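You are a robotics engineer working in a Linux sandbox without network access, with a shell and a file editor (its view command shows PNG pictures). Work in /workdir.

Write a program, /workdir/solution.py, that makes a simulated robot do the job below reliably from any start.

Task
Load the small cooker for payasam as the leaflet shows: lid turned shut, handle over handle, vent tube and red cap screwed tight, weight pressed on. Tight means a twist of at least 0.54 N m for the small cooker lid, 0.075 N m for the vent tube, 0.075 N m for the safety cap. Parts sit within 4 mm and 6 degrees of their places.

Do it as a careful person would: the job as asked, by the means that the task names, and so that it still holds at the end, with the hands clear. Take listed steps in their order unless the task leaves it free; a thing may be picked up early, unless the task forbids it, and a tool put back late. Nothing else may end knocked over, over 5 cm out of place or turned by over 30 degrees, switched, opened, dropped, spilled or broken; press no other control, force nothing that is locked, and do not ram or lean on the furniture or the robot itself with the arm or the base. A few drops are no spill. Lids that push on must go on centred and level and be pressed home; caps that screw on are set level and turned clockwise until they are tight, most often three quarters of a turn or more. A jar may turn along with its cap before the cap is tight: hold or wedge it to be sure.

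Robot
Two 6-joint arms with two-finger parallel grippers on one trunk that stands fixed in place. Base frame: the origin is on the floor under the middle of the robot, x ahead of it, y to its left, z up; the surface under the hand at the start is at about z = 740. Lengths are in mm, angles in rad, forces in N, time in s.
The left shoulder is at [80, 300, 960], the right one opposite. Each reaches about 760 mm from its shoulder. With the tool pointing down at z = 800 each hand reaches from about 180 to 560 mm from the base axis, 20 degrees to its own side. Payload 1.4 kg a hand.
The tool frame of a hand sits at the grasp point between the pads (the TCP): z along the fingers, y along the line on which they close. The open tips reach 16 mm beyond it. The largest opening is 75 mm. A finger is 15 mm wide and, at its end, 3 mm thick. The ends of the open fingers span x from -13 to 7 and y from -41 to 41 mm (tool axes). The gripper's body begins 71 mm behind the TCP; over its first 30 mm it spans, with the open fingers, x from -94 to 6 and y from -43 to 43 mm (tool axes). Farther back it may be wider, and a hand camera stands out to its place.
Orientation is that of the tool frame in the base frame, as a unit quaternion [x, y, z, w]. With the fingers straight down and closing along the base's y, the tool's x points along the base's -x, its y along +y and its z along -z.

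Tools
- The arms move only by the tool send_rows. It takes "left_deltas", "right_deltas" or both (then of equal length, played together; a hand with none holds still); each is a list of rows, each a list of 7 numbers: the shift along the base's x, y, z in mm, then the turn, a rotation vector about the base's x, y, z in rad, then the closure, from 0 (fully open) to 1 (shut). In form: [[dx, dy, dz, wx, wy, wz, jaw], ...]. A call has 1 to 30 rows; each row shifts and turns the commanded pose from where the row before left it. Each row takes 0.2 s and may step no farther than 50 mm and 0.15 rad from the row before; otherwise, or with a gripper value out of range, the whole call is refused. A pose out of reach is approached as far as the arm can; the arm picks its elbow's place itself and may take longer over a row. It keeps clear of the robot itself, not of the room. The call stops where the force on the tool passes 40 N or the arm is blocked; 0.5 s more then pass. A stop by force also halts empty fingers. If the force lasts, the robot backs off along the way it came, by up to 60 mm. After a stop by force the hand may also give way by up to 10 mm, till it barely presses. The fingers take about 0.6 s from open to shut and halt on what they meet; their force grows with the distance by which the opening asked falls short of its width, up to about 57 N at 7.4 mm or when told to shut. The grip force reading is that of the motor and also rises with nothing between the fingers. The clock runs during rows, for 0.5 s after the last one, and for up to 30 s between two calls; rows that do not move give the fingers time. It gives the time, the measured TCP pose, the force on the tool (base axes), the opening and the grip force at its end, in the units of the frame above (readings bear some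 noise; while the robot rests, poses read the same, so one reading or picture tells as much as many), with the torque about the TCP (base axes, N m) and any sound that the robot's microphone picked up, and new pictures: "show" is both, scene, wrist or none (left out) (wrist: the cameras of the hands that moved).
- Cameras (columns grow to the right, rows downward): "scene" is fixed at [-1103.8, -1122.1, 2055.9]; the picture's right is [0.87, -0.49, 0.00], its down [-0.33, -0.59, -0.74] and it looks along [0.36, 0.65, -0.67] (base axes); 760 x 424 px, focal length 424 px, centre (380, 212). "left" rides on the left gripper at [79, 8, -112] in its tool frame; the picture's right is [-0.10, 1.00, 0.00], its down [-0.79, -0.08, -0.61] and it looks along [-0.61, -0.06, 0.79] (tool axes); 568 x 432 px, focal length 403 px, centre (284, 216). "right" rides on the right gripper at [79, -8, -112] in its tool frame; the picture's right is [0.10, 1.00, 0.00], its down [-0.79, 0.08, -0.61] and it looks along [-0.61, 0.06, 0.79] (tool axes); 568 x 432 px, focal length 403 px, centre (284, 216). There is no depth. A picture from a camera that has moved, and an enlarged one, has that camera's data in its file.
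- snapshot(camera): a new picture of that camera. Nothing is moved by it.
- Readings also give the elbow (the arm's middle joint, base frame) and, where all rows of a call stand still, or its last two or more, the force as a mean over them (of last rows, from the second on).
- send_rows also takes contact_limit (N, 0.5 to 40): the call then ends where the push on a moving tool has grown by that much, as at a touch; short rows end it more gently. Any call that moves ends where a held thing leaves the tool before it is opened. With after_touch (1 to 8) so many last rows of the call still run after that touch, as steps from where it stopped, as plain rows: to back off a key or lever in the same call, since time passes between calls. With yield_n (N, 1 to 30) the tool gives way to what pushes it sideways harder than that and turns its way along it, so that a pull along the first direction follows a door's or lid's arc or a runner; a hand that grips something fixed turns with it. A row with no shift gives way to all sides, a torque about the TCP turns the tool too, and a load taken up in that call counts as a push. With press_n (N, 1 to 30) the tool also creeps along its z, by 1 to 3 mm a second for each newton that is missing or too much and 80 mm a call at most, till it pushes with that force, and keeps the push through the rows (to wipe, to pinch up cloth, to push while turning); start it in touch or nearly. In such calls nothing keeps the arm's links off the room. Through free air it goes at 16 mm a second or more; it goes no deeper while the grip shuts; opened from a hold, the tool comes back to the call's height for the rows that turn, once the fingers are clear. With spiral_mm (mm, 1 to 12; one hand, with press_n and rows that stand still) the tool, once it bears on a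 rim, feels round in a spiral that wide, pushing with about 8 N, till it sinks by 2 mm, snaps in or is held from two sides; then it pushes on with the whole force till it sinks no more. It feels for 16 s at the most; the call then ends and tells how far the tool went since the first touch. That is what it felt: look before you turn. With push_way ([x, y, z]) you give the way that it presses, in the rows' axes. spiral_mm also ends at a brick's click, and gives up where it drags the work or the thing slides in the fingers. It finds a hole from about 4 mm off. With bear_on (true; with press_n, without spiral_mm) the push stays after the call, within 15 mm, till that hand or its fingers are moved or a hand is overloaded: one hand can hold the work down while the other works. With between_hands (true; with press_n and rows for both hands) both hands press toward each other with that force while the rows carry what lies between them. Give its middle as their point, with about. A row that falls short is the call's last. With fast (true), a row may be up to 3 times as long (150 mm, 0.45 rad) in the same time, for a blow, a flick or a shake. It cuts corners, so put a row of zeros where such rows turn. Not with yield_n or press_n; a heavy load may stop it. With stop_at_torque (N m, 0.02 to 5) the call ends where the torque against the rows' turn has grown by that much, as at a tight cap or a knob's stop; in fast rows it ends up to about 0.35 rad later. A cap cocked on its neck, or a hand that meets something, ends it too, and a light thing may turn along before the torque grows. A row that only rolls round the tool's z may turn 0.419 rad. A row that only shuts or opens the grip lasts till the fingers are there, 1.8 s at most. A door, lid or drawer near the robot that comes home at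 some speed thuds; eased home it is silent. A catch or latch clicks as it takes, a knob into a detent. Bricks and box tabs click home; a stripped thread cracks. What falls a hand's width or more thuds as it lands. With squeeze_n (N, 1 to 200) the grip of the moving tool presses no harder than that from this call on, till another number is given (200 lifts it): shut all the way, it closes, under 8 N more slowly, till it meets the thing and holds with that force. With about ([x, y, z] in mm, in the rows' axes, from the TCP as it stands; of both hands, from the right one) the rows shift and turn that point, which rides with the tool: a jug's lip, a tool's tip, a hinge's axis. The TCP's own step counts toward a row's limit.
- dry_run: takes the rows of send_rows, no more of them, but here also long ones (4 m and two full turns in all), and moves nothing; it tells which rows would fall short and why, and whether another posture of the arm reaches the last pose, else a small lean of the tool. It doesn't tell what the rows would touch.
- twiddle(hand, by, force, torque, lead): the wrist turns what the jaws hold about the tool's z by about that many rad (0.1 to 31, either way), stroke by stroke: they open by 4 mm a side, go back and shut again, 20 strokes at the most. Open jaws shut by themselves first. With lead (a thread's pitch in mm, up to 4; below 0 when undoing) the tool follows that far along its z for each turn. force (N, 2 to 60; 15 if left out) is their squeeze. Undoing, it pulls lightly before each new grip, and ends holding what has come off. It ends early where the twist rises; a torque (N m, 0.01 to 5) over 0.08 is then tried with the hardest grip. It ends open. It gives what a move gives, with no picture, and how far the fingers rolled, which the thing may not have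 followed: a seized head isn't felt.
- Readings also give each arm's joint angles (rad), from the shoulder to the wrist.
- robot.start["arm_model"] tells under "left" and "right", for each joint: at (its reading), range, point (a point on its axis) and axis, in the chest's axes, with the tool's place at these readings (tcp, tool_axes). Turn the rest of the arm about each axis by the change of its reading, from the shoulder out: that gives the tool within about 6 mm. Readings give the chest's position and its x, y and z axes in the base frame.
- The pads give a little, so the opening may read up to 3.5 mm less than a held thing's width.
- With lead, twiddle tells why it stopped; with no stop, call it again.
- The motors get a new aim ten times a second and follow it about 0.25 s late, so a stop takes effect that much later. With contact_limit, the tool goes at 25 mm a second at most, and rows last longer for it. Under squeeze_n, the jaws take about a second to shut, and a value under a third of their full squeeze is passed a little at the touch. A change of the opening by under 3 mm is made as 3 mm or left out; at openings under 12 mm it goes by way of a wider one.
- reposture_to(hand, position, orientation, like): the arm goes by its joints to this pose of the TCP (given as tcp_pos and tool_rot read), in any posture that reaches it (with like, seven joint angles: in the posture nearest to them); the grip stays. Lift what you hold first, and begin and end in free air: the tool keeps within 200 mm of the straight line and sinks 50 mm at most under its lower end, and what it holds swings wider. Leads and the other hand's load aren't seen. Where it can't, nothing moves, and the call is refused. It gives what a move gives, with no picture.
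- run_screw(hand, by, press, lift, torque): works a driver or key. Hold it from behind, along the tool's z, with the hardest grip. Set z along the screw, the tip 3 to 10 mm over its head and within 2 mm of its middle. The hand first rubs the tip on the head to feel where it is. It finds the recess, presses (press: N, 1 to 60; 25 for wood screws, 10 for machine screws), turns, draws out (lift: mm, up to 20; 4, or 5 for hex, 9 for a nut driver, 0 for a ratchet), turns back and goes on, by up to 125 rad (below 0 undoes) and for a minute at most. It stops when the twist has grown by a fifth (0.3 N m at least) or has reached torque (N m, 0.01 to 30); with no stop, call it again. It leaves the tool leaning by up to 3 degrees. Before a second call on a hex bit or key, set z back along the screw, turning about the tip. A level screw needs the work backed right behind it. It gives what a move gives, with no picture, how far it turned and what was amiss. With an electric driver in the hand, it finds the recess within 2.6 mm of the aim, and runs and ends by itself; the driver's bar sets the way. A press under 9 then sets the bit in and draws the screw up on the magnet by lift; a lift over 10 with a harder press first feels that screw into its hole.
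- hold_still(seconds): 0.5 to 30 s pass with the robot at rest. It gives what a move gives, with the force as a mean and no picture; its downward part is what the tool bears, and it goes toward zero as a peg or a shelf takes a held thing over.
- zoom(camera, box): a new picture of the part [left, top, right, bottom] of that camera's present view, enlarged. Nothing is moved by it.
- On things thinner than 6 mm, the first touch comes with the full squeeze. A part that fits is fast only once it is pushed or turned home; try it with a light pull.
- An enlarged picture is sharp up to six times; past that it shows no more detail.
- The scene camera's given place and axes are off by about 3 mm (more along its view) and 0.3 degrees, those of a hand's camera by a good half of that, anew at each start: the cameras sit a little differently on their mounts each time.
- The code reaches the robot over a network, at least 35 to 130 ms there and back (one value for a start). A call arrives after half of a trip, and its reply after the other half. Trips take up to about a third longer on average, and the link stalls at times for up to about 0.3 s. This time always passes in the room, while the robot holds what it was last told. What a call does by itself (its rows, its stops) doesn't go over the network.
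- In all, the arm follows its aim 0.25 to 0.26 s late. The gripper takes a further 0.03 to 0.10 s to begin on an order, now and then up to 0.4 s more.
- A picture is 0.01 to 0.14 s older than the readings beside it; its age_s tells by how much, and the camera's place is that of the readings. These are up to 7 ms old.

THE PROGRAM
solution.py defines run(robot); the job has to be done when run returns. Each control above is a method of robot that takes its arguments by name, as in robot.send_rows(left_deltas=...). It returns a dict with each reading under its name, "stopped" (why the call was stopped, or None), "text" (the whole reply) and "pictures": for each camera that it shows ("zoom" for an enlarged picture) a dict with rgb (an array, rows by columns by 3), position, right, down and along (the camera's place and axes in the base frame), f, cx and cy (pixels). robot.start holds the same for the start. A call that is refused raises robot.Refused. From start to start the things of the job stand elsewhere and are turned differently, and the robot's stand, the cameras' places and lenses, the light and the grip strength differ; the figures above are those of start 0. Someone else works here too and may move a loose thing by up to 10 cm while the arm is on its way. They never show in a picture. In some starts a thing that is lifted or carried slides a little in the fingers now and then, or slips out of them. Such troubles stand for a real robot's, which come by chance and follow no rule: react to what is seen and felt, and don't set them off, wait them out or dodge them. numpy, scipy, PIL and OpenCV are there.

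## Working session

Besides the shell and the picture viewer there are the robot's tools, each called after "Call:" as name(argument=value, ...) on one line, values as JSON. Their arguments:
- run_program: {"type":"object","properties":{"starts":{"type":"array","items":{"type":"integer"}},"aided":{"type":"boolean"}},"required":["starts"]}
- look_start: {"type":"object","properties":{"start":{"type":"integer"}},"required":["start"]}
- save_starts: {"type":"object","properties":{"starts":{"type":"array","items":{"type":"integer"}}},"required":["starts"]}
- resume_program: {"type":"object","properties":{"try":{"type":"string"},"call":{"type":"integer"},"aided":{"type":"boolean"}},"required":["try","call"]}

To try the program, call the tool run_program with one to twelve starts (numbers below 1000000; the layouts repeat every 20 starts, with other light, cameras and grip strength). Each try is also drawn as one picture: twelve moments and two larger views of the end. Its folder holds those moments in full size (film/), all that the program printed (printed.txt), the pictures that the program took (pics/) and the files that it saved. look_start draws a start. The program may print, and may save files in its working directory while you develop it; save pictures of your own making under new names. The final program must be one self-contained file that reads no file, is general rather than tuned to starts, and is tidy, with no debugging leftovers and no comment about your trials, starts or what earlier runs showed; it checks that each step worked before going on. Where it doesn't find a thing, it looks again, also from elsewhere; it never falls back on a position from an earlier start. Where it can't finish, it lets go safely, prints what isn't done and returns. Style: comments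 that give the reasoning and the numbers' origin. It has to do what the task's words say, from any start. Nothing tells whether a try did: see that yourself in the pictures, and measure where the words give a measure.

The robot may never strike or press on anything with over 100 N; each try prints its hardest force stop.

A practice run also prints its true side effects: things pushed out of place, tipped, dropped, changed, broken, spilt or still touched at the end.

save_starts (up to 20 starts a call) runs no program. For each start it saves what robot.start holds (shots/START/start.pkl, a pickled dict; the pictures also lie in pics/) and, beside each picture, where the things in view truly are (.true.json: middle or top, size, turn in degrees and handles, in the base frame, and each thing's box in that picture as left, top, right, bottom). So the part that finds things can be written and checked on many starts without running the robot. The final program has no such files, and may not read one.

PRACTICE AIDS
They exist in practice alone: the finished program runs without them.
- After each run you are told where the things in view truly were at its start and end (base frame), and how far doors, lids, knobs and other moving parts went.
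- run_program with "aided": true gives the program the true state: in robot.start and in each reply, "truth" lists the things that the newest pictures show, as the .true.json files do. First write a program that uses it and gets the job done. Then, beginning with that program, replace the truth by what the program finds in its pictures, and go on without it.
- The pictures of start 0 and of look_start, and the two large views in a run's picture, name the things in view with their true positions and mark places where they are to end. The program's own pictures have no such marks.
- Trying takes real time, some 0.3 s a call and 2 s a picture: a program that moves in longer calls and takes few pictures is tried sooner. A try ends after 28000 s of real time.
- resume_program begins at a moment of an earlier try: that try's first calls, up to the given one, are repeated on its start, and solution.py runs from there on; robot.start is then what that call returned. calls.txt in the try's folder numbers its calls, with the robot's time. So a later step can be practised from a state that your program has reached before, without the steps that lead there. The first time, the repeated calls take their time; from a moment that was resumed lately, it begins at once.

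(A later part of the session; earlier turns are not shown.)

```bash
cd /workdir && cat src/55_finding.py exp/common.py exp/logger.py exp/truths.py
```

```text
# ---------------------------------------------------------------- finding things from above

CELL = 2.0
MAP = np.stack(np.meshgrid(np.arange(120, 900, CELL), np.arange(-860, 640, CELL), 0, indexing="ij"), -1)[:, :, 0]
SPIN = pose(Rz(np.arange(0, 360, 10) * DEG))


def peaks(score, count, apart):
    """Places on the map of the highest local maxima, with their scores."""
    size = int(apart / CELL) | 1
    i, j = np.nonzero((score == cv2.dilate(score, np.ones((size, size)))) & (score > 0))
    return [(MAP[i[k], j[k]], score[i[k], j[k]]) for k in np.argsort(-score[i, j])[:count]]


def circle_score(views, radii, z):
    """For each place on the map, how well level circles round it at the height z lie on edges."""
    along, seen = np.zeros(MAP.shape[:2] + (2,), np.float32), np.zeros(MAP.shape[:2], np.float32)
    for view in views:
        uv = view.project(MAP + UP * z)
        free = cv2.erode(sample(view.free, uv), np.ones((3, 3))) * (norm(MAP + UP * z - view.eye) < 650)
        root = np.sqrt(sample(blurred(view.rgb, 1.0), uv) + 4)
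        gx, gy = cv2.Scharr(root, -1, 0, 1) / 32, cv2.Scharr(root, -1, 1, 0) / 32
        xx, yy, xy = (gx * gx).sum(2), (gy * gy).sum(2), (gx * gy).sum(2)
        along += np.dstack([xx - yy, 2 * xy]) * (free / (xx + yy + 0.6))[..., None]
        seen += free
    span = np.arange(-100, 101, CELL)
    x, y = np.meshgrid(span, span, indexing="ij")
    band = sum(np.exp(-((np.hypot(x, y) - radius) / 2) ** 2) for radius in radii)
    band, twice = band / band.sum(), 2 * np.arctan2(y, x)
    total = cv2.filter2D(along[..., 0], -1, band * np.cos(twice)) + cv2.filter2D(along[..., 1], -1, band * np.sin(twice))
    return total / (cv2.filter2D(seen, -1, band) + 0.3)


def face_of(view, centre):
    """What a round thing's face looks like: "yellow", "brown", "holed", "plain" or None."""
    points = centre + np.concatenate([ring(radius, 0, 2.0)[:, 0] for radius in range(20, 47, 3)])
    uv = view.project(points[view.sees(points)])
    if len(uv) < 100:
        return None
    red, green, blue = np.median(sample(view.rgb, uv), 0) + 1
    if blue < 0.65 * red:  # green lies 0.7 of the way from blue to red in dal, 0.35 in jaggery
        return "yellow" if green - blue > 0.53 * (red - blue) else "brown"
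    if green > 1.25 * red:
        return None
    # The grid's holes make the brightness vary by 0.3 or more; plain steel stays under 0.15.
    grey, scale = view.rgb.sum(2), view.pixels_per_mm(centre)
    detail = sample(blurred(grey, 1.2 * scale), uv) / (sample(blurred(grey, 4 * scale), uv) + 10)
    return "holed" if np.ptp(np.percentile(detail, (10, 90))) > 0.2 else "plain"


def best_of(edges, poses, views, blur_mm):
    """The one of the poses at which the edges lie best on those in the views, and its score."""
    points, tangents = apply(poses, edges[:, 0]), edges[:, 1] @ poses[:, :3, :3].swapaxes(1, 2)
    score = sum(view.agreement(points, tangents, blur_mm).mean(1) for view in views)
    return poses[score.argmax()], score.max()


def find_large(part, views, bottom):
    """A rough fit of a round part whose underside is at the height bottom, or None."""
    z = bottom + part.circles[0][1]
    for place, score in peaks(circle_score(views, [radius for radius, _ in part.circles], z), 8, 40):
        T = pose(p=place + UP * bottom)
        if part.handled:
            edges = part.shape(UP * 300)
            T, _ = best_of(edges[norm(edges[:, 0, :2]) > 95], T @ pose(Rz(np.arange(0, 360, 1.5) * DEG)), views, 2.0)
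        outline = apply(T, part.shape(UP * 300)[:, 0])
        view = max(views, key=lambda v: v.sees(outline).mean() - norm(v.eye - T[:3, 3]) / 1000)
        if score > 0.08 and (not part.face or face_of(view, place + UP * (z - 6)) == part.face):
            found = fit(part.shape, [view], T, (3, 3, 4), (0.3, 0.3, 1.5))
            if found.support > 0.3:
                return found
    return None


def find_small(part, view, near, floor):
    """The fit of a small part that stands or lies within some 12 mm of the place near."""
    shifts = np.stack(grid_of(np.arange(-14, 15, 2.0), np.arange(-14, 15, 2.0), 0), 1)
    lying = pose(p=near * [1, 1, 0] + UP * (floor + part.radius)) @ SPIN @ pose(Ry(np.pi / 2)) @ at(z=-0.35 * part.height)
    guesses = [best_of(part.shape(apply(inv(T), view.eye))[::2], shifted(T, shifts), [view], 1.0)
               for T in [at(near[0], near[1], floor), *lying]]
    guesses.sort(key=lambda guess: -guess[1])
    return max((fit(part.shape, [view], T, (1.5, 1.5, 4), (2, 2, 5), apply(T, UP * part.height / 2), grain=0.25)
                for T, _ in guesses[:4]), key=lambda found: found.support)


def colour_map(views, z, known):
    """For each place on the map the shares of the views that show it coloured, grey, glinting and red.

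    What the known things cover in a view is left out. Places that no view shows have no shares.
    """
    votes, seen = np.zeros(MAP.shape[:2] + (4,), np.float32), np.zeros(MAP.shape[:2] + (1,), np.float32)
    for view in views:
        free = view.free.copy()
        for thing in known:
            for solid in thing.solids:
                corners = apply(thing.T, solid.corners())
                if ((corners - view.eye) @ view.camera[:3, 2]).min() > 20:
                    hull = cv2.convexHull(np.round(view.project(corners)).astype(np.int32))
                    cv2.fillPoly(free, [hull], 0)
                    cv2.polylines(free, [hull], True, 0, 7)
        # Where a tray borders on wood the colours blend to grey; such thin lines don't count.
        green = view.greenness()
        grey = cv2.morphologyEx((np.abs(green) < 0.08).astype(np.uint8), cv2.MORPH_OPEN, np.ones((3, 3))) > 0
        # Glare on the table is grey, too, but smooth; a small steel part has light next to dark.
        light, size = blurred(view.rgb.sum(2), 0.7), int(8 * view.f / (view.eye[2] - z)) | 1
        glinting = grey & (cv2.erode(light, np.ones((size, size))) < 0.65 * cv2.dilate(light, np.ones((size, size))))
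        uv, rays = view.project(MAP + UP * z), MAP + UP * z - view.eye
        weight = (sample(free, uv) * (rays[..., 2] / norm(rays)) ** 4)[..., None]  # steep views count most
        votes += weight * sample(np.dstack([~grey, grey, glinting, green < -0.4]).astype(np.float32), uv)
        seen += weight
    return np.moveaxis(votes / (seen + 0.01), -1, 0)


def largest(mask):
    """The places on the map that make up the largest patch of a mask."""
    _, labels, stats, _ = cv2.connectedComponentsWithStats(mask.astype(np.uint8))
    return MAP[labels == 1 + stats[1:, cv2.CC_STAT_AREA].argmax()] if len(stats) > 1 else np.zeros((0, 3))


def hull_of(places):
    return cv2.convexHull(places[:, :2].astype(np.float32))[:, 0].astype(float)


def inside(hull, points):
    """How far points lie inside a convex outline that runs counterclockwise."""
    along = unit(np.roll(hull, -1, 0) - hull)
    away = points[..., None, :2] - hull
    return (along[:, 0] * away[..., 1] - along[:, 1] * away[..., 0]).min(-1)


def table_and_leaflet(views, known):
    """The table top's outline, and the leaflet as an obstacle (None where none is seen)."""
    coloured, grey, _, _ = colour_map(views, TABLE, known)
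    top = hull_of(largest(cv2.morphologyEx((coloured > 0.6).astype(np.uint8), cv2.MORPH_OPEN, np.ones((5, 5)))))
    paper = largest(cv2.morphologyEx(((grey > 0.6) & (inside(top, MAP) > 10)).astype(np.uint8), cv2.MORPH_OPEN, np.ones((9, 9))))
    if len(paper) * CELL ** 2 < 5000:
        return top, None
    # Its foot is the longest side that faces the robot; it leans back from there by 36 degrees.
    hull = cv2.approxPolyDP(hull_of(paper).astype(np.float32), 4, True)[:, 0].astype(float)
    sides = np.roll(hull, -1, 0) - hull
    k = sides[:, 1].argmin()
    T = pose(Rz(bearing(sides[k]) + np.pi / 2), [*hull[k], TABLE])
    across = apply(inv(T), paper)[:, 1]
    return top, Thing("leaflet", [Box((0, 60), (across.min(), across.max()), (0, 330))], T @ pose(Ry(36 * DEG)))


def specks(part, views, known, top, leaflet):
    """Places within reach where a small part may be, the likeliest first."""
    share = colour_map(views, TRAY_FLOOR + 8, known)[3 if part.face == "red" else 2]
    share *= (inside(top, MAP) > 10) & (np.minimum(*(norm((MAP - point)[..., :2]) for point in SHOULDER.values())) < 760)
    if leaflet:
        share *= distance([Box((-10, 400), (leaflet.solids[0].low[1] - 10, leaflet.solids[0].high[1] + 10), (-9, 9))],
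                          pose(Rz(leaflet.yaw), leaflet.place), MAP + UP * TABLE) > 0
    return [(place + UP * (TRAY_FLOOR + 8),score) for place, score in peaks(blurred(share, 3), 8, 40) if score > 0.08]


SURV={'right':[(300,-330,1000,0,0),(260,-300,1000,75,10),(240,-420,1000,30,-15),(360,-540,1000,-75,-15),(280,-340,1000,-60,-15),(240,-200,1000,-90,30),(240,-220,1000,-30,-15),(480,-260,1000,-15,-15)],
      'left':[(300,300,1000,0,0),(240,460,1040,-90,30),(280,380,1000,-45,-15),(400,160,1000,-75,-15),(260,170,1000,80,20),(240,220,1000,30,-15),(480,340,1000,30,-15),(240,420,1000,-30,-15)]}
def jmove(h,T,**kw):
    a,b=h.joints,h.joints_for(T); n=int(np.abs(b-a).max()/0.1)+1
    return h.follow([h.tool_at(a+(b-a)*k/n) for k in range(1,n+1)],**kw)
def survey(rig,R):
    views=[];trays=[]
    for h in rig.hands:
        own=[]
        for x,y,z,az,p in SURV[h.side]:
            jmove(h,pose(Rz(az*DEG)@Ry(p*DEG)@DOWN,[x,y,z])); own.append(h.look())
        jmove(h,pose(DOWN,[270,370 if h is rig.left else -400,1010]))
        calibrate_mount(h,own[:4])
        for v in own: v.update()
        trays.append(rough_tray(own,h.side)); views+=own
    trays,w=calibrate(rig,views,trays)
    R.say('trays',trays,w)
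    print('CAL=',[[np.round(h.offsets,5).tolist(),np.round(h.shift,2).tolist(),np.round(rotvec(h.mount[:3,:3]),5).tolist(),np.round(h.mount[:3,3],2).tolist()] for h in rig.hands])
    return views,trays
def setcal(rig,CAL):
    for h,c in zip(rig.hands,CAL): h.offsets=np.array(c[0]); h.shift=np.array(c[1]); h.mount=pose(rot(c[2]),c[3])
def truth(R,name,off=0):
    t=R.truth[name]; return np.array(t['centre'],float)-off*heading(t['yaw']*DEG)
def tell(R,*names):
    R.snapshot(camera='scene')
    for n in names:
        t=R.truth[n]; R.say(n,t['centre'],t['yaw'],t['tilt'],t['foot_top_z'])
CAL0=[[[-0.00247, 0.00487, -0.00485, -0.01775, -0.00502, -0.01459], [-7.35, 2.02, 2.77], [-0.49801, -0.5493, 1.60041], [78.76, 8.18, -111.58]], [[-0.00979, 0.00146, -0.00259, 0.01886, 0.04911, -0.03908], [5.62, -8.75, 1.14], [-0.53137, -0.48395, 1.41582], [77.29, -7.45, -110.42]]]
def mkthings():
    pan=lambda n:Thing(n,[Ring(52,54.5,4,36),Ring(0,54,0,24)])
    tray=lambda n:Thing(n,[Box((-150,150),(-210,210),(0,4))]+[Box((s*147-3,s*147+3),(-210,210),(0,10.5)) for s in(1,-1)]+[Box((-150,150),(s*207-3,s*207+3),(0,10.5)) for s in(1,-1)])
    return {t.name:t for t in [Thing('small cooker',[Ring(75,78,0,122),Ring(75,89,118,122),Ring(0,78,0,4),Box((78,189),(-13,13),(85,100)),Box((-105,-78),(-25,25),(85,102))]),
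      Thing('cooker grid',[Ring(57,60,8,18),Ring(0,60,7,11),Ring(0,52,0,8)]),pan('dal pan'),pan('jaggery pan'),
      Thing('pan cover',[Ring(0,56,0,10),Ring(0,30,0,12),Ring(0,10,12,26)]),Thing('rubber gasket',[Ring(70,85,5,10.5),Ring(70,73,0,5)]),
      Thing('small cooker lid',[Ring(0,93,0,18),Ring(0,75,0,28),Ring(0,45,0,36),Ring(0,9,0,41),Ring(0,3.3,0,50),Ring(0,9,0,41,-55),Ring(0,3.3,0,50,-55),Box((93,190),(-13,13),(3,17))]),
      Thing('vent tube',[Ring(0,10,0,13),Ring(0,6.5,13,18),Ring(0,4,18,32)]),Thing('safety cap',[Ring(0,10,0,15)]),Thing('whistle weight',[Ring(0,12.5,0,35)]),
      tray('trayL'),tray('trayR'),Thing('cooker leaflet',[Box((0,60),(-210,210),(0,328))])]}
def from_truth(W,tl):
    for t in tl:
        n=t['name']; c=np.array(t['centre'],float); y=t['yaw']*DEG
        if n=='green tray': W['trayL' if c[1]>-100 else 'trayR'].T=pose(Rz(y+np.pi/2),[*c[:2],740])
        elif n not in W: pass
        elif n=='cooker leaflet': W[n].T=pose(Rz(y+np.pi/2),[*c[:2],740])@at(-96)@pose(Ry(36*DEG))
        elif t['tilt']>45: W[n].T=pose(Rz(y)@Ry(np.pi/2),c)@at(0,0,-t['size'][2]/2)
        else: W[n].T=pose(Rz(y),c-{'small cooker':42,'small cooker lid':48}.get(n,0)*heading(y)-UP*t['size'][2]/2)
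class Exp:
    def __init__(s,robot,CAL,n=0):
        s.R=Logged(robot); s.rig=Rig(s.R); setcal(s.rig,CAL); s.W=mkthings(); s.load={}
        for h in s.rig.hands: h.jaw=0. if h.width>70 else 1.
        from_truth(s.W,LAYOUTS[n]); from_truth(s.W,robot.start.get('truth') or []); s.see()
    def see(s,*names,cam='scene'):
        tl=s.R.snapshot(camera=cam)['truth']; from_truth(s.W,tl); c=s.W['small cooker'].place
        for t in tl:
            if t['name'] in names: s.R.say('   TRUTH',t['name'],'rel',s.W[t['name']].place-[*c[:2],0],'yaw',t['yaw'],'tilt',t['tilt'],t['foot_top_z'],{k:v for k,v in t.items() if k not in('name','centre','size','yaw','tilt','foot_top_z','box')})
    def obst(s,*skip): return [t for n,t in s.W.items() if t.T is not None and n not in skip]
    def go(s,h,T,skip=(),load=None,level=False):
        rows=[];path=[]
        for leg in route(h,T,s.obst(*skip),load,level): path+=list(leg)+[leg[-1]]
        r=h.follow(path)
        if r: s.R.say('STOPPED',r)
    def park(s,h): s.go(h,pose(DOWN,[260,430 if h.side=='left' else -460,1000]))
def pinch(r,top,depth,tau,flip,phi=0):
    """tool in thing frame"""
    Rt=Ry(-tau)@DOWN; B=hand_balls(3)[:,:3]@Rt.T; k=B[:,2].argmin()
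    return pose(Rz(phi))@pose(Rt,[-B[k,0]+3,flip*r,top-depth-B[k,2]])

def putdown(E,h,name,Q,G,up,zrel,dz=0,openby=7,release=True):
    W=E.W; R=E.R; t=W[name]
    load=apply(inv(G),t.corners); E.go(h,raised(Q,up),(name,),load,True); h.settle(raised(Q,up),1,3); h.look()
    h.move(raised(Q,12),10); h.settle(raised(Q,12),.7,3); E.see(name,cam=h.side)
    want=apply(Q@inv(G),t.corners); want=(want.min(0)+want.max(0))/2
    if name=='small cooker lid': d=(W['small cooker'].place-t.place)*[1,1,0]
    else: d=(want-R.truth[name]['centre'])*[1,1,0]
    Q=shifted(Q,d); R.say('correct',d); h.settle(raised(Q,12),.5,4); E.see(name,cam=h.side)
    s=h.move(raised(Q,dz),2); R.say('down',s,gap(Q,h.tool)[0],h.force); E.see(name,cam=h.side)
    if release:
        h.open_to(h.width+openby); R.say('open',h.width,h.force)
        h.move(raised(Q,up),10); h.look(); E.see(name,'small cooker',cam=h.side)
    return Q
def pickup(E,h,name,P,opening,squeeze=200):
    R=E.R
    h.open_to(opening); E.go(h,raised(P,45)); h.move(raised(P,14),10); h.settle(raised(P,14),.7,3); h.move(P,5)
    R.say('at pick',gap(P,h.tool)[0],h.force); w=h.grip(squeeze); R.say('grip',w,h.force,gap(P,h.tool)[0]); E.see(name,cam=h.side)
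    h.move(raised(P,45),8); h.settle(raised(P,45),1,2); E.see(name,cam=h.side); R.say('lifted',h.width,h.force)
def plan2(E,h,name,Gs,picks,places,opening,up,obst):
    best=(-np.inf,)
    for G in Gs:
        P=picks@G; mp=merit(h,np.stack([P,raised(P,45)],1),E.obst(name),0.5,8,opening=opening)
        Q=(places(G) if callable(places) else places)@G; mq=merit(h,np.stack([Q,raised(Q,up)],1),obst,-3,10,opening=opening-16)
< truncated lines 248-306 >
... [310.0, -331.0, 752.0], 'size': [25.0, 25.0, 35.0], 'yaw': -99.0, 'tilt': 90}, {'name': 'green tray', 'centre': [485.0, -455.0, 746.0], 'size': [420.0, 300.0, 12.0], 'yaw': -90.0, 'tilt': 0}, {'name': 'green tray', 'centre': [502.0, 212.0, 746.0], 'size': [420.0, 300.0, 12.0], 'yaw': -85.0, 'tilt': 0}], 9: [{'name': 'small cooker', 'centre': [429.0, -182.0, 801.0], 'size': [294.0, 178.0, 122.0], 'yaw': -178.0, 'tilt': 0}, {'name': 'cooker grid', 'centre': [522.0, 12.0, 753.0], 'size': [120.0, 120.0, 18.0], 'yaw': 86.0, 'tilt': 0}, {'name': 'dal pan', 'centre': [360.0, -365.0, 762.0], 'size': [109.0, 109.0, 36.0], 'yaw': 90.0, 'tilt': 0}, {'name': 'jaggery pan', 'centre': [510.0, -365.0, 762.0], 'size': [109.0, 109.0, 36.0], 'yaw': 90.0, 'tilt': 0}, {'name': 'pan cover', 'centre': [362.0, 24.0, 757.0], 'size': [112.0, 112.0, 26.0], 'yaw': 86.0, 'tilt': 0}, {'name': 'rubber gasket', 'centre': [435.0, -605.0, 749.0], 'size': [170.0, 167.0, 11.0], 'yaw': 90.0, 'tilt': 0}, {'name': 'small cooker lid', 'centre': [456.0, 215.0, 769.0], 'size': [284.0, 188.0, 50.0], 'yaw': -94.0, 'tilt': 0}, {'name': 'vent tube', 'centre': [647.0, -436.0, 750.0], 'size': [20.0, 20.0, 32.0], 'yaw': 164.0, 'tilt': 90}, {'name': 'whistle weight', 'centre': [392.0, -481.0, 756.0], 'size': [25.0, 25.0, 35.0], 'yaw': -43.0, 'tilt': 90}, {'name': 'green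 tray', 'centre': [452.0, 158.0, 746.0], 'size': [420.0, 300.0, 12.0], 'yaw': -94.0, 'tilt': 0}, {'name': 'green tray', 'centre': [435.0, -505.0, 746.0], 'size': [420.0, 300.0, 12.0], 'yaw': -90.0, 'tilt': 0}], 10: [{'name': 'small cooker', 'centre': [404.0, -184.0, 801.0], 'size': [294.0, 178.0, 122.0], 'yaw': 180.0, 'tilt': 0}, {'name': 'cooker grid', 'centre': [533.0, 13.0, 753.0], 'size': [120.0, 120.0, 18.0], 'yaw': 89.0, 'tilt': 0}, {'name': 'dal pan', 'centre': [360.0, -365.0, 762.0], 'size': [109.0, 109.0, 36.0], 'yaw': 90.0, 'tilt': 0}, {'name': 'jaggery pan', 'centre': [510.0, -365.0, 762.0], 'size': [109.0, 109.0, 36.0], 'yaw': 90.0, 'tilt': 0}, {'name': 'pan cover', 'centre': [373.0, 17.0, 757.0], 'size': [112.0, 112.0, 26.0], 'yaw': 89.0, 'tilt': 0}, {'name': 'rubber gasket', 'centre': [435.0, -605.0, 749.0], 'size': [170.0, 167.0, 11.0], 'yaw': 90.0, 'tilt': 0}, {'name': 'small cooker lid', 'centre': [458.0, 212.0, 769.0], 'size': [284.0, 188.0, 50.0], 'yaw': -91.0, 'tilt': 0}, {'name': 'vent tube', 'centre': [607.0, -310.0, 750.0], 'size': [20.0, 20.0, 32.0], 'yaw': -49.0, 'tilt': 90}, {'name': 'safety cap', 'centre': [322.0, -577.0, 751.0], 'size': [20.0, 20.0, 15.0], 'yaw': -7.0, 'tilt': 0}, {'name': 'whistle weight', 'centre': [361.0, -454.0, 756.0], 'size': [25.0, 25.0, 35.0], 'yaw': 5.0, 'tilt': 90}, {'name': 'green tray', 'centre': [456.0, 155.0, 746.0], 'size': [420.0, 300.0, 12.0], 'yaw': -91.0, 'tilt': 0}, {'name': 'green tray', 'centre': [435.0, -505.0, 746.0], 'size': [420.0, 300.0, 12.0], 'yaw': -90.0, 'tilt': 0}], 11: [{'name': 'small cooker', 'centre': [486.0, -133.0, 801.0], 'size': [294.0, 178.0, 122.0], 'yaw': 180.0, 'tilt': 0}, {'name': 'cooker grid', 'centre': [586.0, 73.0, 753.0], 'size': [120.0, 120.0, 18.0], 'yaw': 95.0, 'tilt': 0}, {'name':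 'dal pan', 'centre': [416.0, -314.0, 762.0], 'size': [109.0, 109.0, 36.0], 'yaw': -66.0, 'tilt': 0}, {'name': 'jaggery pan', 'centre': [556.0, -321.0, 762.0], 'size': [109.0, 109.0, 36.0], 'yaw': 89.0, 'tilt': 0}, {'name': 'pan cover', 'centre': [426.0, 58.0, 757.0], 'size': [112.0, 112.0, 26.0], 'yaw': 95.0, 'tilt': 0}, {'name': 'rubber gasket', 'centre': [478.0, -560.0, 749.0], 'size': [170.0, 167.0, 11.0], 'yaw': 89.0, 'tilt': 0}, {'name': 'small cooker lid', 'centre': [487.0, 261.0, 769.0], 'size': [284.0, 188.0, 50.0], 'yaw': -85.0, 'tilt': 0}, {'name': 'vent tube', 'centre': [689.0, -374.0, 750.0], 'size': [20.0, 20.0, 32.0], 'yaw': -145.0, 'tilt': 90}, {'name': 'safety cap', 'centre': [480.0, -425.0, 751.0], 'size': [20.0, 20.0, 15.0], 'yaw': 89.0, 'tilt': 0}, {'name': 'whistle weight', 'centre': [359.0, -506.0, 756.0], 'size': [25.0, 25.0, 35.0], 'yaw': 13.0, 'tilt': 90}, {'name': 'green tray', 'centre': [479.0, -460.0, 746.0], 'size': [420.0, 300.0, 12.0], 'yaw': -91.0, 'tilt': 0}, {'name': 'green tray', 'centre': [493.0, 205.0, 746.0], 'size': [420.0, 300.0, 12.0], 'yaw': -85.0, 'tilt': 0}], 12: [{'name': 'small cooker', 'centre': [352.0, 23.0, 801.0], 'size': [294.0, 178.0, 122.0], 'yaw': -176.0, 'tilt': 0}, {'name': 'cooker grid', 'centre': [438.0, 237.0, 753.0], 'size': [120.0, 120.0, 18.0], 'yaw': 93.0, 'tilt': 0}, {'name': 'dal pan', 'centre': [294.0, -165.0, 762.0], 'size': [109.0, 109.0, 36.0], 'yaw': 89.0, 'tilt': 0}, {'name': 'jaggery pan', 'centre': [444.0, -168.0, 762.0], 'size': [109.0, 109.0, 36.0], 'yaw': 89.0, 'tilt': 0}, {'name': 'pan cover', 'centre': [278.0, 230.0, 757.0], 'size': [112.0, 112.0, 26.0], 'yaw': 93.0, 'tilt': 0}, {'name': 'rubber gasket', 'centre': [365.0, -406.0, 749.0], 'size': [170.0, 167.0, 11.0], 'yaw': 89.0, 'tilt': 0}, {'name':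 'small cooker lid', 'centre': [349.0, 430.0, 769.0], 'size': [284.0, 188.0, 50.0], 'yaw': -87.0, 'tilt': 0}, {'name': 'vent tube', 'centre': [468.0, -286.0, 754.0], 'size': [20.0, 20.0, 32.0], 'yaw': 21.0, 'tilt': 90}, {'name': 'safety cap', 'centre': [354.0, -249.0, 751.0], 'size': [20.0, 20.0, 15.0], 'yaw': 121.0, 'tilt': 0}, {'name': 'whistle weight', 'centre': [240.0, -283.0, 756.0], 'size': [25.0, 25.0, 35.0], 'yaw': -26.0, 'tilt': 90}, {'name': 'green tray', 'centre': [352.0, 373.0, 746.0], 'size': [420.0, 300.0, 12.0], 'yaw': -87.0, 'tilt': 0}, {'name': 'green tray', 'centre': [366.0, -306.0, 746.0], 'size': [420.0, 300.0, 12.0], 'yaw': -91.0, 'tilt': 0}, {'name': 'cooker leaflet', 'centre': [658.0, -69.0, 873.0], 'size': [420.0, 193.0, 265.0], 'yaw': -93.0, 'tilt': 0}], 13: [{'name': 'small cooker', 'centre': [411.0, -81.0, 801.0], 'size': [294.0, 178.0, 122.0], 'yaw': 177.0, 'tilt': 0}, {'name': 'cooker grid', 'centre': [461.0, 107.0, 753.0], 'size': [120.0, 120.0, 18.0], 'yaw': 85.0, 'tilt': 0}, {'name': 'dal pan', 'centre': [310.0, -265.0, 762.0], 'size': [109.0, 109.0, 36.0], 'yaw': 90.0, 'tilt': 0}, {'name': 'jaggery pan', 'centre': [460.0, -265.0, 762.0], 'size': [109.0, 109.0, 36.0], 'yaw': 90.0, 'tilt': 0}, {'name': 'pan cover', 'centre': [302.0, 120.0, 757.0], 'size': [112.0, 112.0, 26.0], 'yaw': 85.0, 'tilt': 0}, {'name': 'rubber gasket', 'centre': [400.0, -507.0, 749.0], 'size': [170.0, 167.0, 11.0], 'yaw': 96.0, 'tilt': 0}, {'name': 'small cooker lid', 'centre': [398.0, 310.0, 769.0], 'size': [284.0, 188.0, 50.0], 'yaw': -95.0, 'tilt': 0}, {'name': 'vent tube', 'centre': [508.0, -378.0, 754.0], 'size': [20.0, 20.0, 32.0], 'yaw': 140.0, 'tilt': 90}, {'name': 'safety cap', 'centre': [304.0, -385.0, 751.0], 'size': [20.0, 20.0, 15.0], 'yaw': 111.0, 'tilt':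 0}, {'name': 'green tray', 'centre': [393.0, 253.0, 746.0], 'size': [420.0, 300.0, 12.0], 'yaw': -95.0, 'tilt': 0}, {'name': 'green tray', 'centre': [385.0, -405.0, 746.0], 'size': [420.0, 300.0, 12.0], 'yaw': -90.0, 'tilt': 0}], 14: [{'name': 'small cooker', 'centre': [539.0, 12.0, 801.0], 'size': [294.0, 178.0, 122.0], 'yaw': -180.0, 'tilt': 0}, {'name': 'cooker grid', 'centre': [622.0, 205.0, 753.0], 'size': [120.0, 120.0, 18.0], 'yaw': 92.0, 'tilt': 0}, {'name': 'dal pan', 'centre': [460.0, -165.0, 762.0], 'size': [109.0, 109.0, 36.0], 'yaw': 90.0, 'tilt': 0}, {'name': 'jaggery pan', 'centre': [610.0, -165.0, 762.0], 'size': [109.0, 109.0, 36.0], 'yaw': 90.0, 'tilt': 0}, {'name': 'pan cover', 'centre': [462.0, 198.0, 757.0], 'size': [112.0, 112.0, 26.0], 'yaw': 92.0, 'tilt': 0}, {'name': 'rubber gasket', 'centre': [535.0, -405.0, 749.0], 'size': [170.0, 167.0, 11.0], 'yaw': 90.0, 'tilt': 0}, {'name': 'small cooker lid', 'centre': [533.0, 399.0, 769.0], 'size': [284.0, 188.0, 50.0], 'yaw': -88.0, 'tilt': 0}, {'name': 'safety cap', 'centre': [414.0, -367.0, 751.0], 'size': [20.0, 20.0, 15.0], 'yaw': 132.0, 'tilt': 0}, {'name': 'whistle weight', 'centre': [419.0, -289.0, 756.0], 'size': [25.0, 25.0, 35.0], 'yaw': -3.0, 'tilt': 90}, {'name': 'green tray', 'centre': [535.0, -305.0, 746.0], 'size': [420.0, 300.0, 12.0], 'yaw': -90.0, 'tilt': 0}, {'name': 'green tray', 'centre': [536.0, 342.0, 746.0], 'size': [420.0, 300.0, 12.0], 'yaw': -88.0, 'tilt': 0}], 15: [{'name': 'small cooker', 'centre': [461.0, -82.0, 801.0], 'size': [294.0, 178.0, 122.0], 'yaw': -179.0, 'tilt': 0}, {'name': 'cooker grid', 'centre': [541.0, 96.0, 753.0], 'size': [120.0, 120.0, 18.0], 'yaw': 90.0, 'tilt': 0}, {'name': 'dal pan', 'centre': [360.0, -277.0, 762.0], 'size': [109.0, 109.0, 36.0], 'yaw':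 93.0, 'tilt': 0}, {'name': 'jaggery pan', 'centre': [509.0, -269.0, 762.0], 'size': [109.0, 109.0, 36.0], 'yaw': 93.0, 'tilt': 0}, {'name': 'pan cover', 'centre': [381.0, 95.0, 757.0], 'size': [112.0, 112.0, 26.0], 'yaw': 90.0, 'tilt': 0}, {'name': 'rubber gasket', 'centre': [492.0, -506.0, 749.0], 'size': [170.0, 167.0, 11.0], 'yaw': -158.0, 'tilt': 0}, {'name': 'small cooker lid', 'centre': [459.0, 293.0, 769.0], 'size': [284.0, 188.0, 50.0], 'yaw': -90.0, 'tilt': 0}, {'name': 'vent tube', 'centre': [596.0, -363.0, 754.0], 'size': [20.0, 20.0, 32.0], 'yaw': 23.0, 'tilt': 74}, {'name': 'safety cap', 'centre': [399.0, -367.0, 751.0], 'size': [20.0, 20.0, 15.0], 'yaw': -136.0, 'tilt': 0}, {'name': 'whistle weight', 'centre': [329.0, -443.0, 756.0], 'size': [25.0, 25.0, 35.0], 'yaw': -15.0, 'tilt': 90}, {'name': 'green tray', 'centre': [441.0, -413.0, 746.0], 'size': [420.0, 300.0, 12.0], 'yaw': -87.0, 'tilt': 0}, {'name': 'green tray', 'centre': [460.0, 236.0, 746.0], 'size': [420.0, 300.0, 12.0], 'yaw': -90.0, 'tilt': 0}], 16: [{'name': 'small cooker', 'centre': [395.0, -132.0, 801.0], 'size': [294.0, 178.0, 122.0], 'yaw': -178.0, 'tilt': 0}, {'name': 'cooker grid', 'centre': [514.0, 56.0, 753.0], 'size': [120.0, 120.0, 18.0], 'yaw': 85.0, 'tilt': 0}, {'name': 'dal pan', 'centre': [320.0, -323.0, 762.0], 'size': [109.0, 109.0, 36.0], 'yaw': 91.0, 'tilt': 0}, {'name': 'jaggery pan', 'centre': [470.0, -319.0, 762.0], 'size': [109.0, 109.0, 36.0], 'yaw': 91.0, 'tilt': 0}, {'name': 'pan cover', 'centre': [305.0, 55.0, 757.0], 'size': [112.0, 112.0, 26.0], 'yaw': 90.0, 'tilt': 0}, {'name': 'rubber gasket', 'centre': [438.0, -525.0, 749.0], 'size': [170.0, 167.0, 11.0], 'yaw': 9.0, 'tilt': 0}, {'name': 'small cooker lid', 'centre': [390.0, 275.0, 769.0], 'size': [284.0, 188.0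, 50.0], 'yaw': 0.0, 'tilt': 0}, {'name': 'vent tube', 'centre': [471.0, -399.0, 754.0], 'size': [20.0, 20.0, 32.0], 'yaw': 103.0, 'tilt': 90}, {'name': 'safety cap', 'centre': [221.0, -267.0, 747.0], 'size': [20.0, 20.0, 15.0], 'yaw': -180.0, 'tilt': 0}, {'name': 'whistle weight', 'centre': [281.0, -557.0, 756.0], 'size': [25.0, 25.0, 35.0], 'yaw': -52.0, 'tilt': 90}, {'name': 'green tray', 'centre': [385.0, 195.0, 746.0], 'size': [420.0, 300.0, 12.0], 'yaw': -90.0, 'tilt': 0}, {'name': 'green tray', 'centre': [398.0, -461.0, 746.0], 'size': [420.0, 300.0, 12.0], 'yaw': -89.0, 'tilt': 0}], 17: [{'name': 'small cooker', 'centre': [415.0, -120.0, 801.0], 'size': [294.0, 178.0, 122.0], 'yaw': 175.0, 'tilt': 0}, {'name': 'cooker grid', 'centre': [495.0, 77.0, 753.0], 'size': [120.0, 120.0, 18.0], 'yaw': 88.0, 'tilt': 0}, {'name': 'dal pan', 'centre': [369.0, -310.0, 762.0], 'size': [109.0, 109.0, 36.0], 'yaw': 83.0, 'tilt': 0}, {'name': 'jaggery pan', 'centre': [497.0, -316.0, 762.0], 'size': [109.0, 109.0, 36.0], 'yaw': 90.0, 'tilt': 0}, {'name': 'pan cover', 'centre': [335.0, 83.0, 757.0], 'size': [112.0, 112.0, 26.0], 'yaw': 88.0, 'tilt': 0}, {'name': 'rubber gasket', 'centre': [424.0, -557.0, 749.0], 'size': [170.0, 167.0, 11.0], 'yaw': 90.0, 'tilt': 0}, {'name': 'small cooker lid', 'centre': [422.0, 277.0, 769.0], 'size': [284.0, 188.0, 50.0], 'yaw': -92.0, 'tilt': 0}, {'name': 'vent tube', 'centre': [547.0, -496.0, 754.0], 'size': [20.0, 20.0, 32.0], 'yaw': 17.0, 'tilt': 90}, {'name': 'safety cap', 'centre': [471.0, -428.0, 751.0], 'size': [20.0, 20.0, 15.0], 'yaw': 115.0, 'tilt': 0}, {'name': 'whistle weight', 'centre': [307.0, -461.0, 756.0], 'size': [25.0, 25.0, 35.0], 'yaw': 43.0, 'tilt': 90}, {'name': 'green tray', 'centre': [423.0, -457.0, 746.0], 'size': [420.0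, 300.0, 12.0], 'yaw': -90.0, 'tilt': 0}, {'name': 'green tray', 'centre': [420.0, 220.0, 746.0], 'size': [420.0, 300.0, 12.0], 'yaw': -92.0, 'tilt': 0}], 18: [{'name': 'small cooker', 'centre': [425.0, -170.0, 801.0], 'size': [294.0, 178.0, 122.0], 'yaw': -174.0, 'tilt': 0}, {'name': 'cooker grid', 'centre': [497.0, 18.0, 753.0], 'size': [120.0, 120.0, 18.0], 'yaw': 93.0, 'tilt': 0}, {'name': 'dal pan', 'centre': [360.0, -365.0, 762.0], 'size': [109.0, 109.0, 36.0], 'yaw': 90.0, 'tilt': 0}, {'name': 'jaggery pan', 'centre': [510.0, -365.0, 762.0], 'size': [109.0, 109.0, 36.0], 'yaw': 90.0, 'tilt': 0}, {'name': 'pan cover', 'centre': [327.0, 28.0, 757.0], 'size': [112.0, 112.0, 26.0], 'yaw': 90.0, 'tilt': 0}, {'name': 'rubber gasket', 'centre': [435.0, -605.0, 749.0], 'size': [170.0, 167.0, 11.0], 'yaw': 90.0, 'tilt': 0}, {'name': 'small cooker lid', 'centre': [392.0, 254.0, 769.0], 'size': [284.0, 188.0, 50.0], 'yaw': 157.0, 'tilt': 0}, {'name': 'safety cap', 'centre': [355.0, -465.0, 751.0], 'size': [20.0, 20.0, 15.0], 'yaw': -134.0, 'tilt': 0}, {'name': 'whistle weight', 'centre': [303.0, -470.0, 756.0], 'size': [25.0, 25.0, 35.0], 'yaw': -105.0, 'tilt': 90}, {'name': 'green tray', 'centre': [406.0, 169.0, 746.0], 'size': [420.0, 300.0, 12.0], 'yaw': -90.0, 'tilt': 0}, {'name': 'green tray', 'centre': [435.0, -505.0, 746.0], 'size': [420.0, 300.0, 12.0], 'yaw': -90.0, 'tilt': 0}], 19: [{'name': 'small cooker', 'centre': [448.0, -32.0, 801.0], 'size': [294.0, 178.0, 122.0], 'yaw': -180.0, 'tilt': 0}, {'name': 'cooker grid', 'centre': [503.0, 153.0, 753.0], 'size': [120.0, 120.0, 18.0], 'yaw': 88.0, 'tilt': 0}, {'name': 'dal pan', 'centre': [357.0, -211.0, 762.0], 'size': [109.0, 109.0, 36.0], 'yaw': 90.0, 'tilt': 0}, {'name': 'jaggery pan', 'centre': [507.0, -211.0, 762.0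], 'size': [109.0, 109.0, 36.0], 'yaw': 90.0, 'tilt': 0}, {'name': 'pan cover', 'centre': [343.0, 160.0, 757.0], 'size': [112.0, 112.0, 26.0], 'yaw': 88.0, 'tilt': 0}, {'name': 'rubber gasket', 'centre': [431.0, -451.0, 749.0], 'size': [170.0, 167.0, 11.0], 'yaw': 90.0, 'tilt': 0}, {'name': 'small cooker lid', 'centre': [431.0, 353.0, 769.0], 'size': [284.0, 188.0, 50.0], 'yaw': -92.0, 'tilt': 0}, {'name': 'vent tube', 'centre': [609.0, -227.0, 750.0], 'size': [20.0, 20.0, 32.0], 'yaw': 25.0, 'tilt': 90}, {'name': 'safety cap', 'centre': [447.0, -339.0, 751.0], 'size': [20.0, 20.0, 15.0], 'yaw': 133.0, 'tilt': 0}, {'name': 'whistle weight', 'centre': [316.0, -354.0, 756.0], 'size': [25.0, 25.0, 35.0], 'yaw': 169.0, 'tilt': 90}, {'name': 'green tray', 'centre': [431.0, -351.0, 746.0], 'size': [420.0, 300.0, 12.0], 'yaw': -90.0, 'tilt': 0}, {'name': 'green tray', 'centre': [429.0, 296.0, 746.0], 'size': [420.0, 300.0, 12.0], 'yaw': -92.0, 'tilt': 0}]}
```

```bash
cd /workdir && sed -n 78,125p exp/common.py; cat exp/logger.py; cat tools/lay.py
```

```text
    if release:
        h.open_to(h.width+openby); R.say('open',h.width,h.force)
        h.move(raised(Q,up),10); h.look(); E.see(name,'small cooker',cam=h.side)
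    return Q
def pickup(E,h,name,P,opening,squeeze=200):
    R=E.R
    h.open_to(opening); E.go(h,raised(P,45)); h.move(raised(P,14),10); h.settle(raised(P,14),.7,3); h.move(P,5)
    R.say('at pick',gap(P,h.tool)[0],h.force); w=h.grip(squeeze); R.say('grip',w,h.force,gap(P,h.tool)[0]); E.see(name,cam=h.side)
    h.move(raised(P,45),8); h.settle(raised(P,45),1,2); E.see(name,cam=h.side); R.say('lifted',h.width,h.force)
def plan2(E,h,name,Gs,picks,places,opening,up,obst):
    best=(-np.inf,)
    for G in Gs:
        P=picks@G; mp=merit(h,np.stack([P,raised(P,45)],1),E.obst(name),0.5,8,opening=opening)
        Q=(places(G) if callable(places) else places)@G; mq=merit(h,np.stack([Q,raised(Q,up)],1),obst,-3,10,opening=opening-16)
        if mp.max()+2*mq.max()>best[0]: best=(mp.max()+2*mq.max(),G,P[mp.argmax()],Q[mq.argmax()])
    E.R.say(name,'plan',best[0],best[2][:3,3],best[3][:3,3],best[3][:3,2]); return best[1:]
SPIN=pose(Rz(np.arange(0,360,10)*DEG))

def across(hgt,beta,zc): return pose(Ry(-beta)@DOWN,[0,0,hgt])@at(0.5,0,-zc)
def standplan(E,h,n,hgt,spot,dia):
    W=E.W; t=W[n]; length=t.corners[:,2].max(); obst=E.obst(n)
    grasps=[(across(hgt,b*DEG,zc),b,dia) for b in np.r_[-135:-40:10,45:140:10] for zc in(9,12.5)]
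    grasps+=[(pose(Rx(f*np.pi/2)@DOWN,[0,0,length/2])@at(.5,0,-zc),None,length) for f in(1,-1) for zc in(9,12.5)]
    def best_of(P,opening,cost=0):
        ok=P[:,2,2]<-.6; m=np.full(len(P),-np.inf)
        if ok.any(): m[ok]=merit(h,np.stack([P[ok],raised(P[ok],30)],1),obst,0.5,4,opening=opening)
        m=m-0.8*np.abs(P[:,2,1])-cost; return m.max(),P[m.argmax()]
    picks=[(*best_of(t.T@SPIN@G,w+14),G,b,w) for G,b,w in grasps]; picks=sorted([p for p in picks if p[0]>-9],key=lambda p:-p[0])
    best=(-np.inf,)
    for mp,P,G,b,w in picks:
        if b is not None and abs(b)<70:
            for res in (0,8,16):
                O=pose(p=spot)@SPIN@turned(at(),[0,np.sign(b)*res*DEG,0],np.array([np.sign(b)*dia/2,0,0])); mq,Q=best_of(O@G,w+10,res/40)
                if mp+mq>best[0]: best=(mp+mq,G,P,Q,w,'up',b,res)
    if best[0]>0.8: return best
    out=bearing(spot-SHOULDER[h.side])
    for mp,P,G,b,w in picks[:6]:
        O=np.concatenate([pose(Rz(out+a)@Ry(np.pi/2),spot+UP*dia/2)@at(0,0,-length/2)@SPIN for a in np.array([-100,100,140,-140])*DEG]); mq,Q=best_of(O@G,w+10,1.1)
        if mp+mq>best[0]: best=(mp+mq,G,P,Q,w,'lie',b,0)
    return best
def stand(E,h,n,hgt,spot,dia):
  W=E.W; R=E.R; t=W[n]
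  while t.T[2,2]<.9:
    best=standplan(E,h,n,hgt,spot,dia); R.say('stand',n,best[0],best[4:]); m,G,P,Q,w=best[:5]
    pickup(E,h,n,P,w+14,25); h.look()
    E.go(h,raised(Q,30),(n,),apply(inv(G),t.corners)); h.look(); E.see(n,cam=h.side)
    h.move(raised(Q,8),8); h.settle(raised(Q,8),1,2); s=h.move(raised(Q,-4),2,contact_limit=3); R.say('down',s,gap(Q,h.tool)[0],h.force); E.see(n,cam=h.side)
    h.open_to(w+12); h.move(raised(h.tool,50),10); E.see(n,cam=h.side)


import pickle, time as _time
class Logged:
    """dev only: records every call"""
    def __init__(s, robot):
        s._r=robot; s.start=robot.start; s.Refused=robot.Refused; s.log=[]; s.f=open('log.txt','w'); s.truth={}
        s.note_truth(robot.start)
    def note_truth(s,r):
        for t in r.get('truth') or []: s.truth[t['name']]=t
    def __getattr__(s,n):
        def call(**kw):
            r=getattr(s._r,n)(**kw); s.note_truth(r)
            s.log.append((n,kw,r))
            extra=[l for l in r['text'].split('\n') if not l.startswith(('left_','right_','chest','time','left joints','right joints')) and 'its own' not in l]
            h='left' if 'left_deltas' in kw or kw.get('hand')=='left' else 'right'
            if n not in('zoom','snapshot'):
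                s.f.write(f"{len(s.log)} t{r.get('time')} {n} {h} {({k:(len(v) if k.endswith('deltas') else v) for k,v in kw.items()})} p{r.get(h+'_tcp_pos')} F{r.get(h+'_contact_force')} M{r.get(h+'_ft_torque')} w{r.get(h+'_gripper_width')} g{r.get(h+'_gripper_force')} {r['stopped'] or ''} {' | '.join(extra)}\n")
            else: s.f.write(f"{len(s.log)} {n} {kw}\n")
            s.f.flush(); return r
        return call
    def say(s,*a): s.f.write('# '+' '.join(str(x) for x in a)+'\n'); s.f.flush()
    def save(s,extra=None): pickle.dump((s.start,s.log,extra),open('log.pkl','wb'))
np.set_printoptions(suppress=True,precision=2,linewidth=200)
import json,numpy as np
def layout(n):
    d={}
    import glob
    for f in sorted(glob.glob(f'/workdir/shots/{n}/pics/*.true.json')+glob.glob(f'/workdir/shots/{n}/*.true.json')):
        for t in json.load(open(f))['things']:
            nm=t['name']
            if nm=='green tray': nm='trayL' if t['centre'][1]>-100 else 'trayR'
            d[nm]=t
    return d
if __name__=='__main__':
  L=np.array([60,300]);R=np.array([60,-300])
  for n in range(20):
    d=layout(n); s=f'{n:2d}'
    def c(k,off=0):
        t=d.get(k)
        if t is None: return None
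        a=np.radians(t['yaw']); return np.array(t['centre'][:2])-off*np.array([np.cos(a),np.sin(a)])
    p=c('small cooker',42); 
    s+=f" pot({p[0]:.0f},{p[1]:.0f})y{d['small cooker']['yaw']:.0f} L{np.linalg.norm(p-L):.0f} R{np.linalg.norm(p-R):.0f}|"
    for k,nm,off in(('cooker grid','gr',0),('pan cover','co',0),('small cooker lid','lid',48)):
        q=c(k,off)
        s+=f" {nm} L{np.linalg.norm(q-L):.0f} R{np.linalg.norm(q-R):.0f}" if q is not None else f' {nm}?'
    s+=f" y{d['small cooker lid']['yaw']:.0f}|" if 'small cooker lid' in d else '|'
    for k,nm in(('dal pan','dal'),('jaggery pan','jag'),('rubber gasket','gas'),('vent tube','vt'),('safety cap','cap'),('whistle weight','wt')):
        q=c(k); s+=f" {nm}{np.linalg.norm(q-R):.0f}" if q is not None else f' {nm}?'
    print(s)
```

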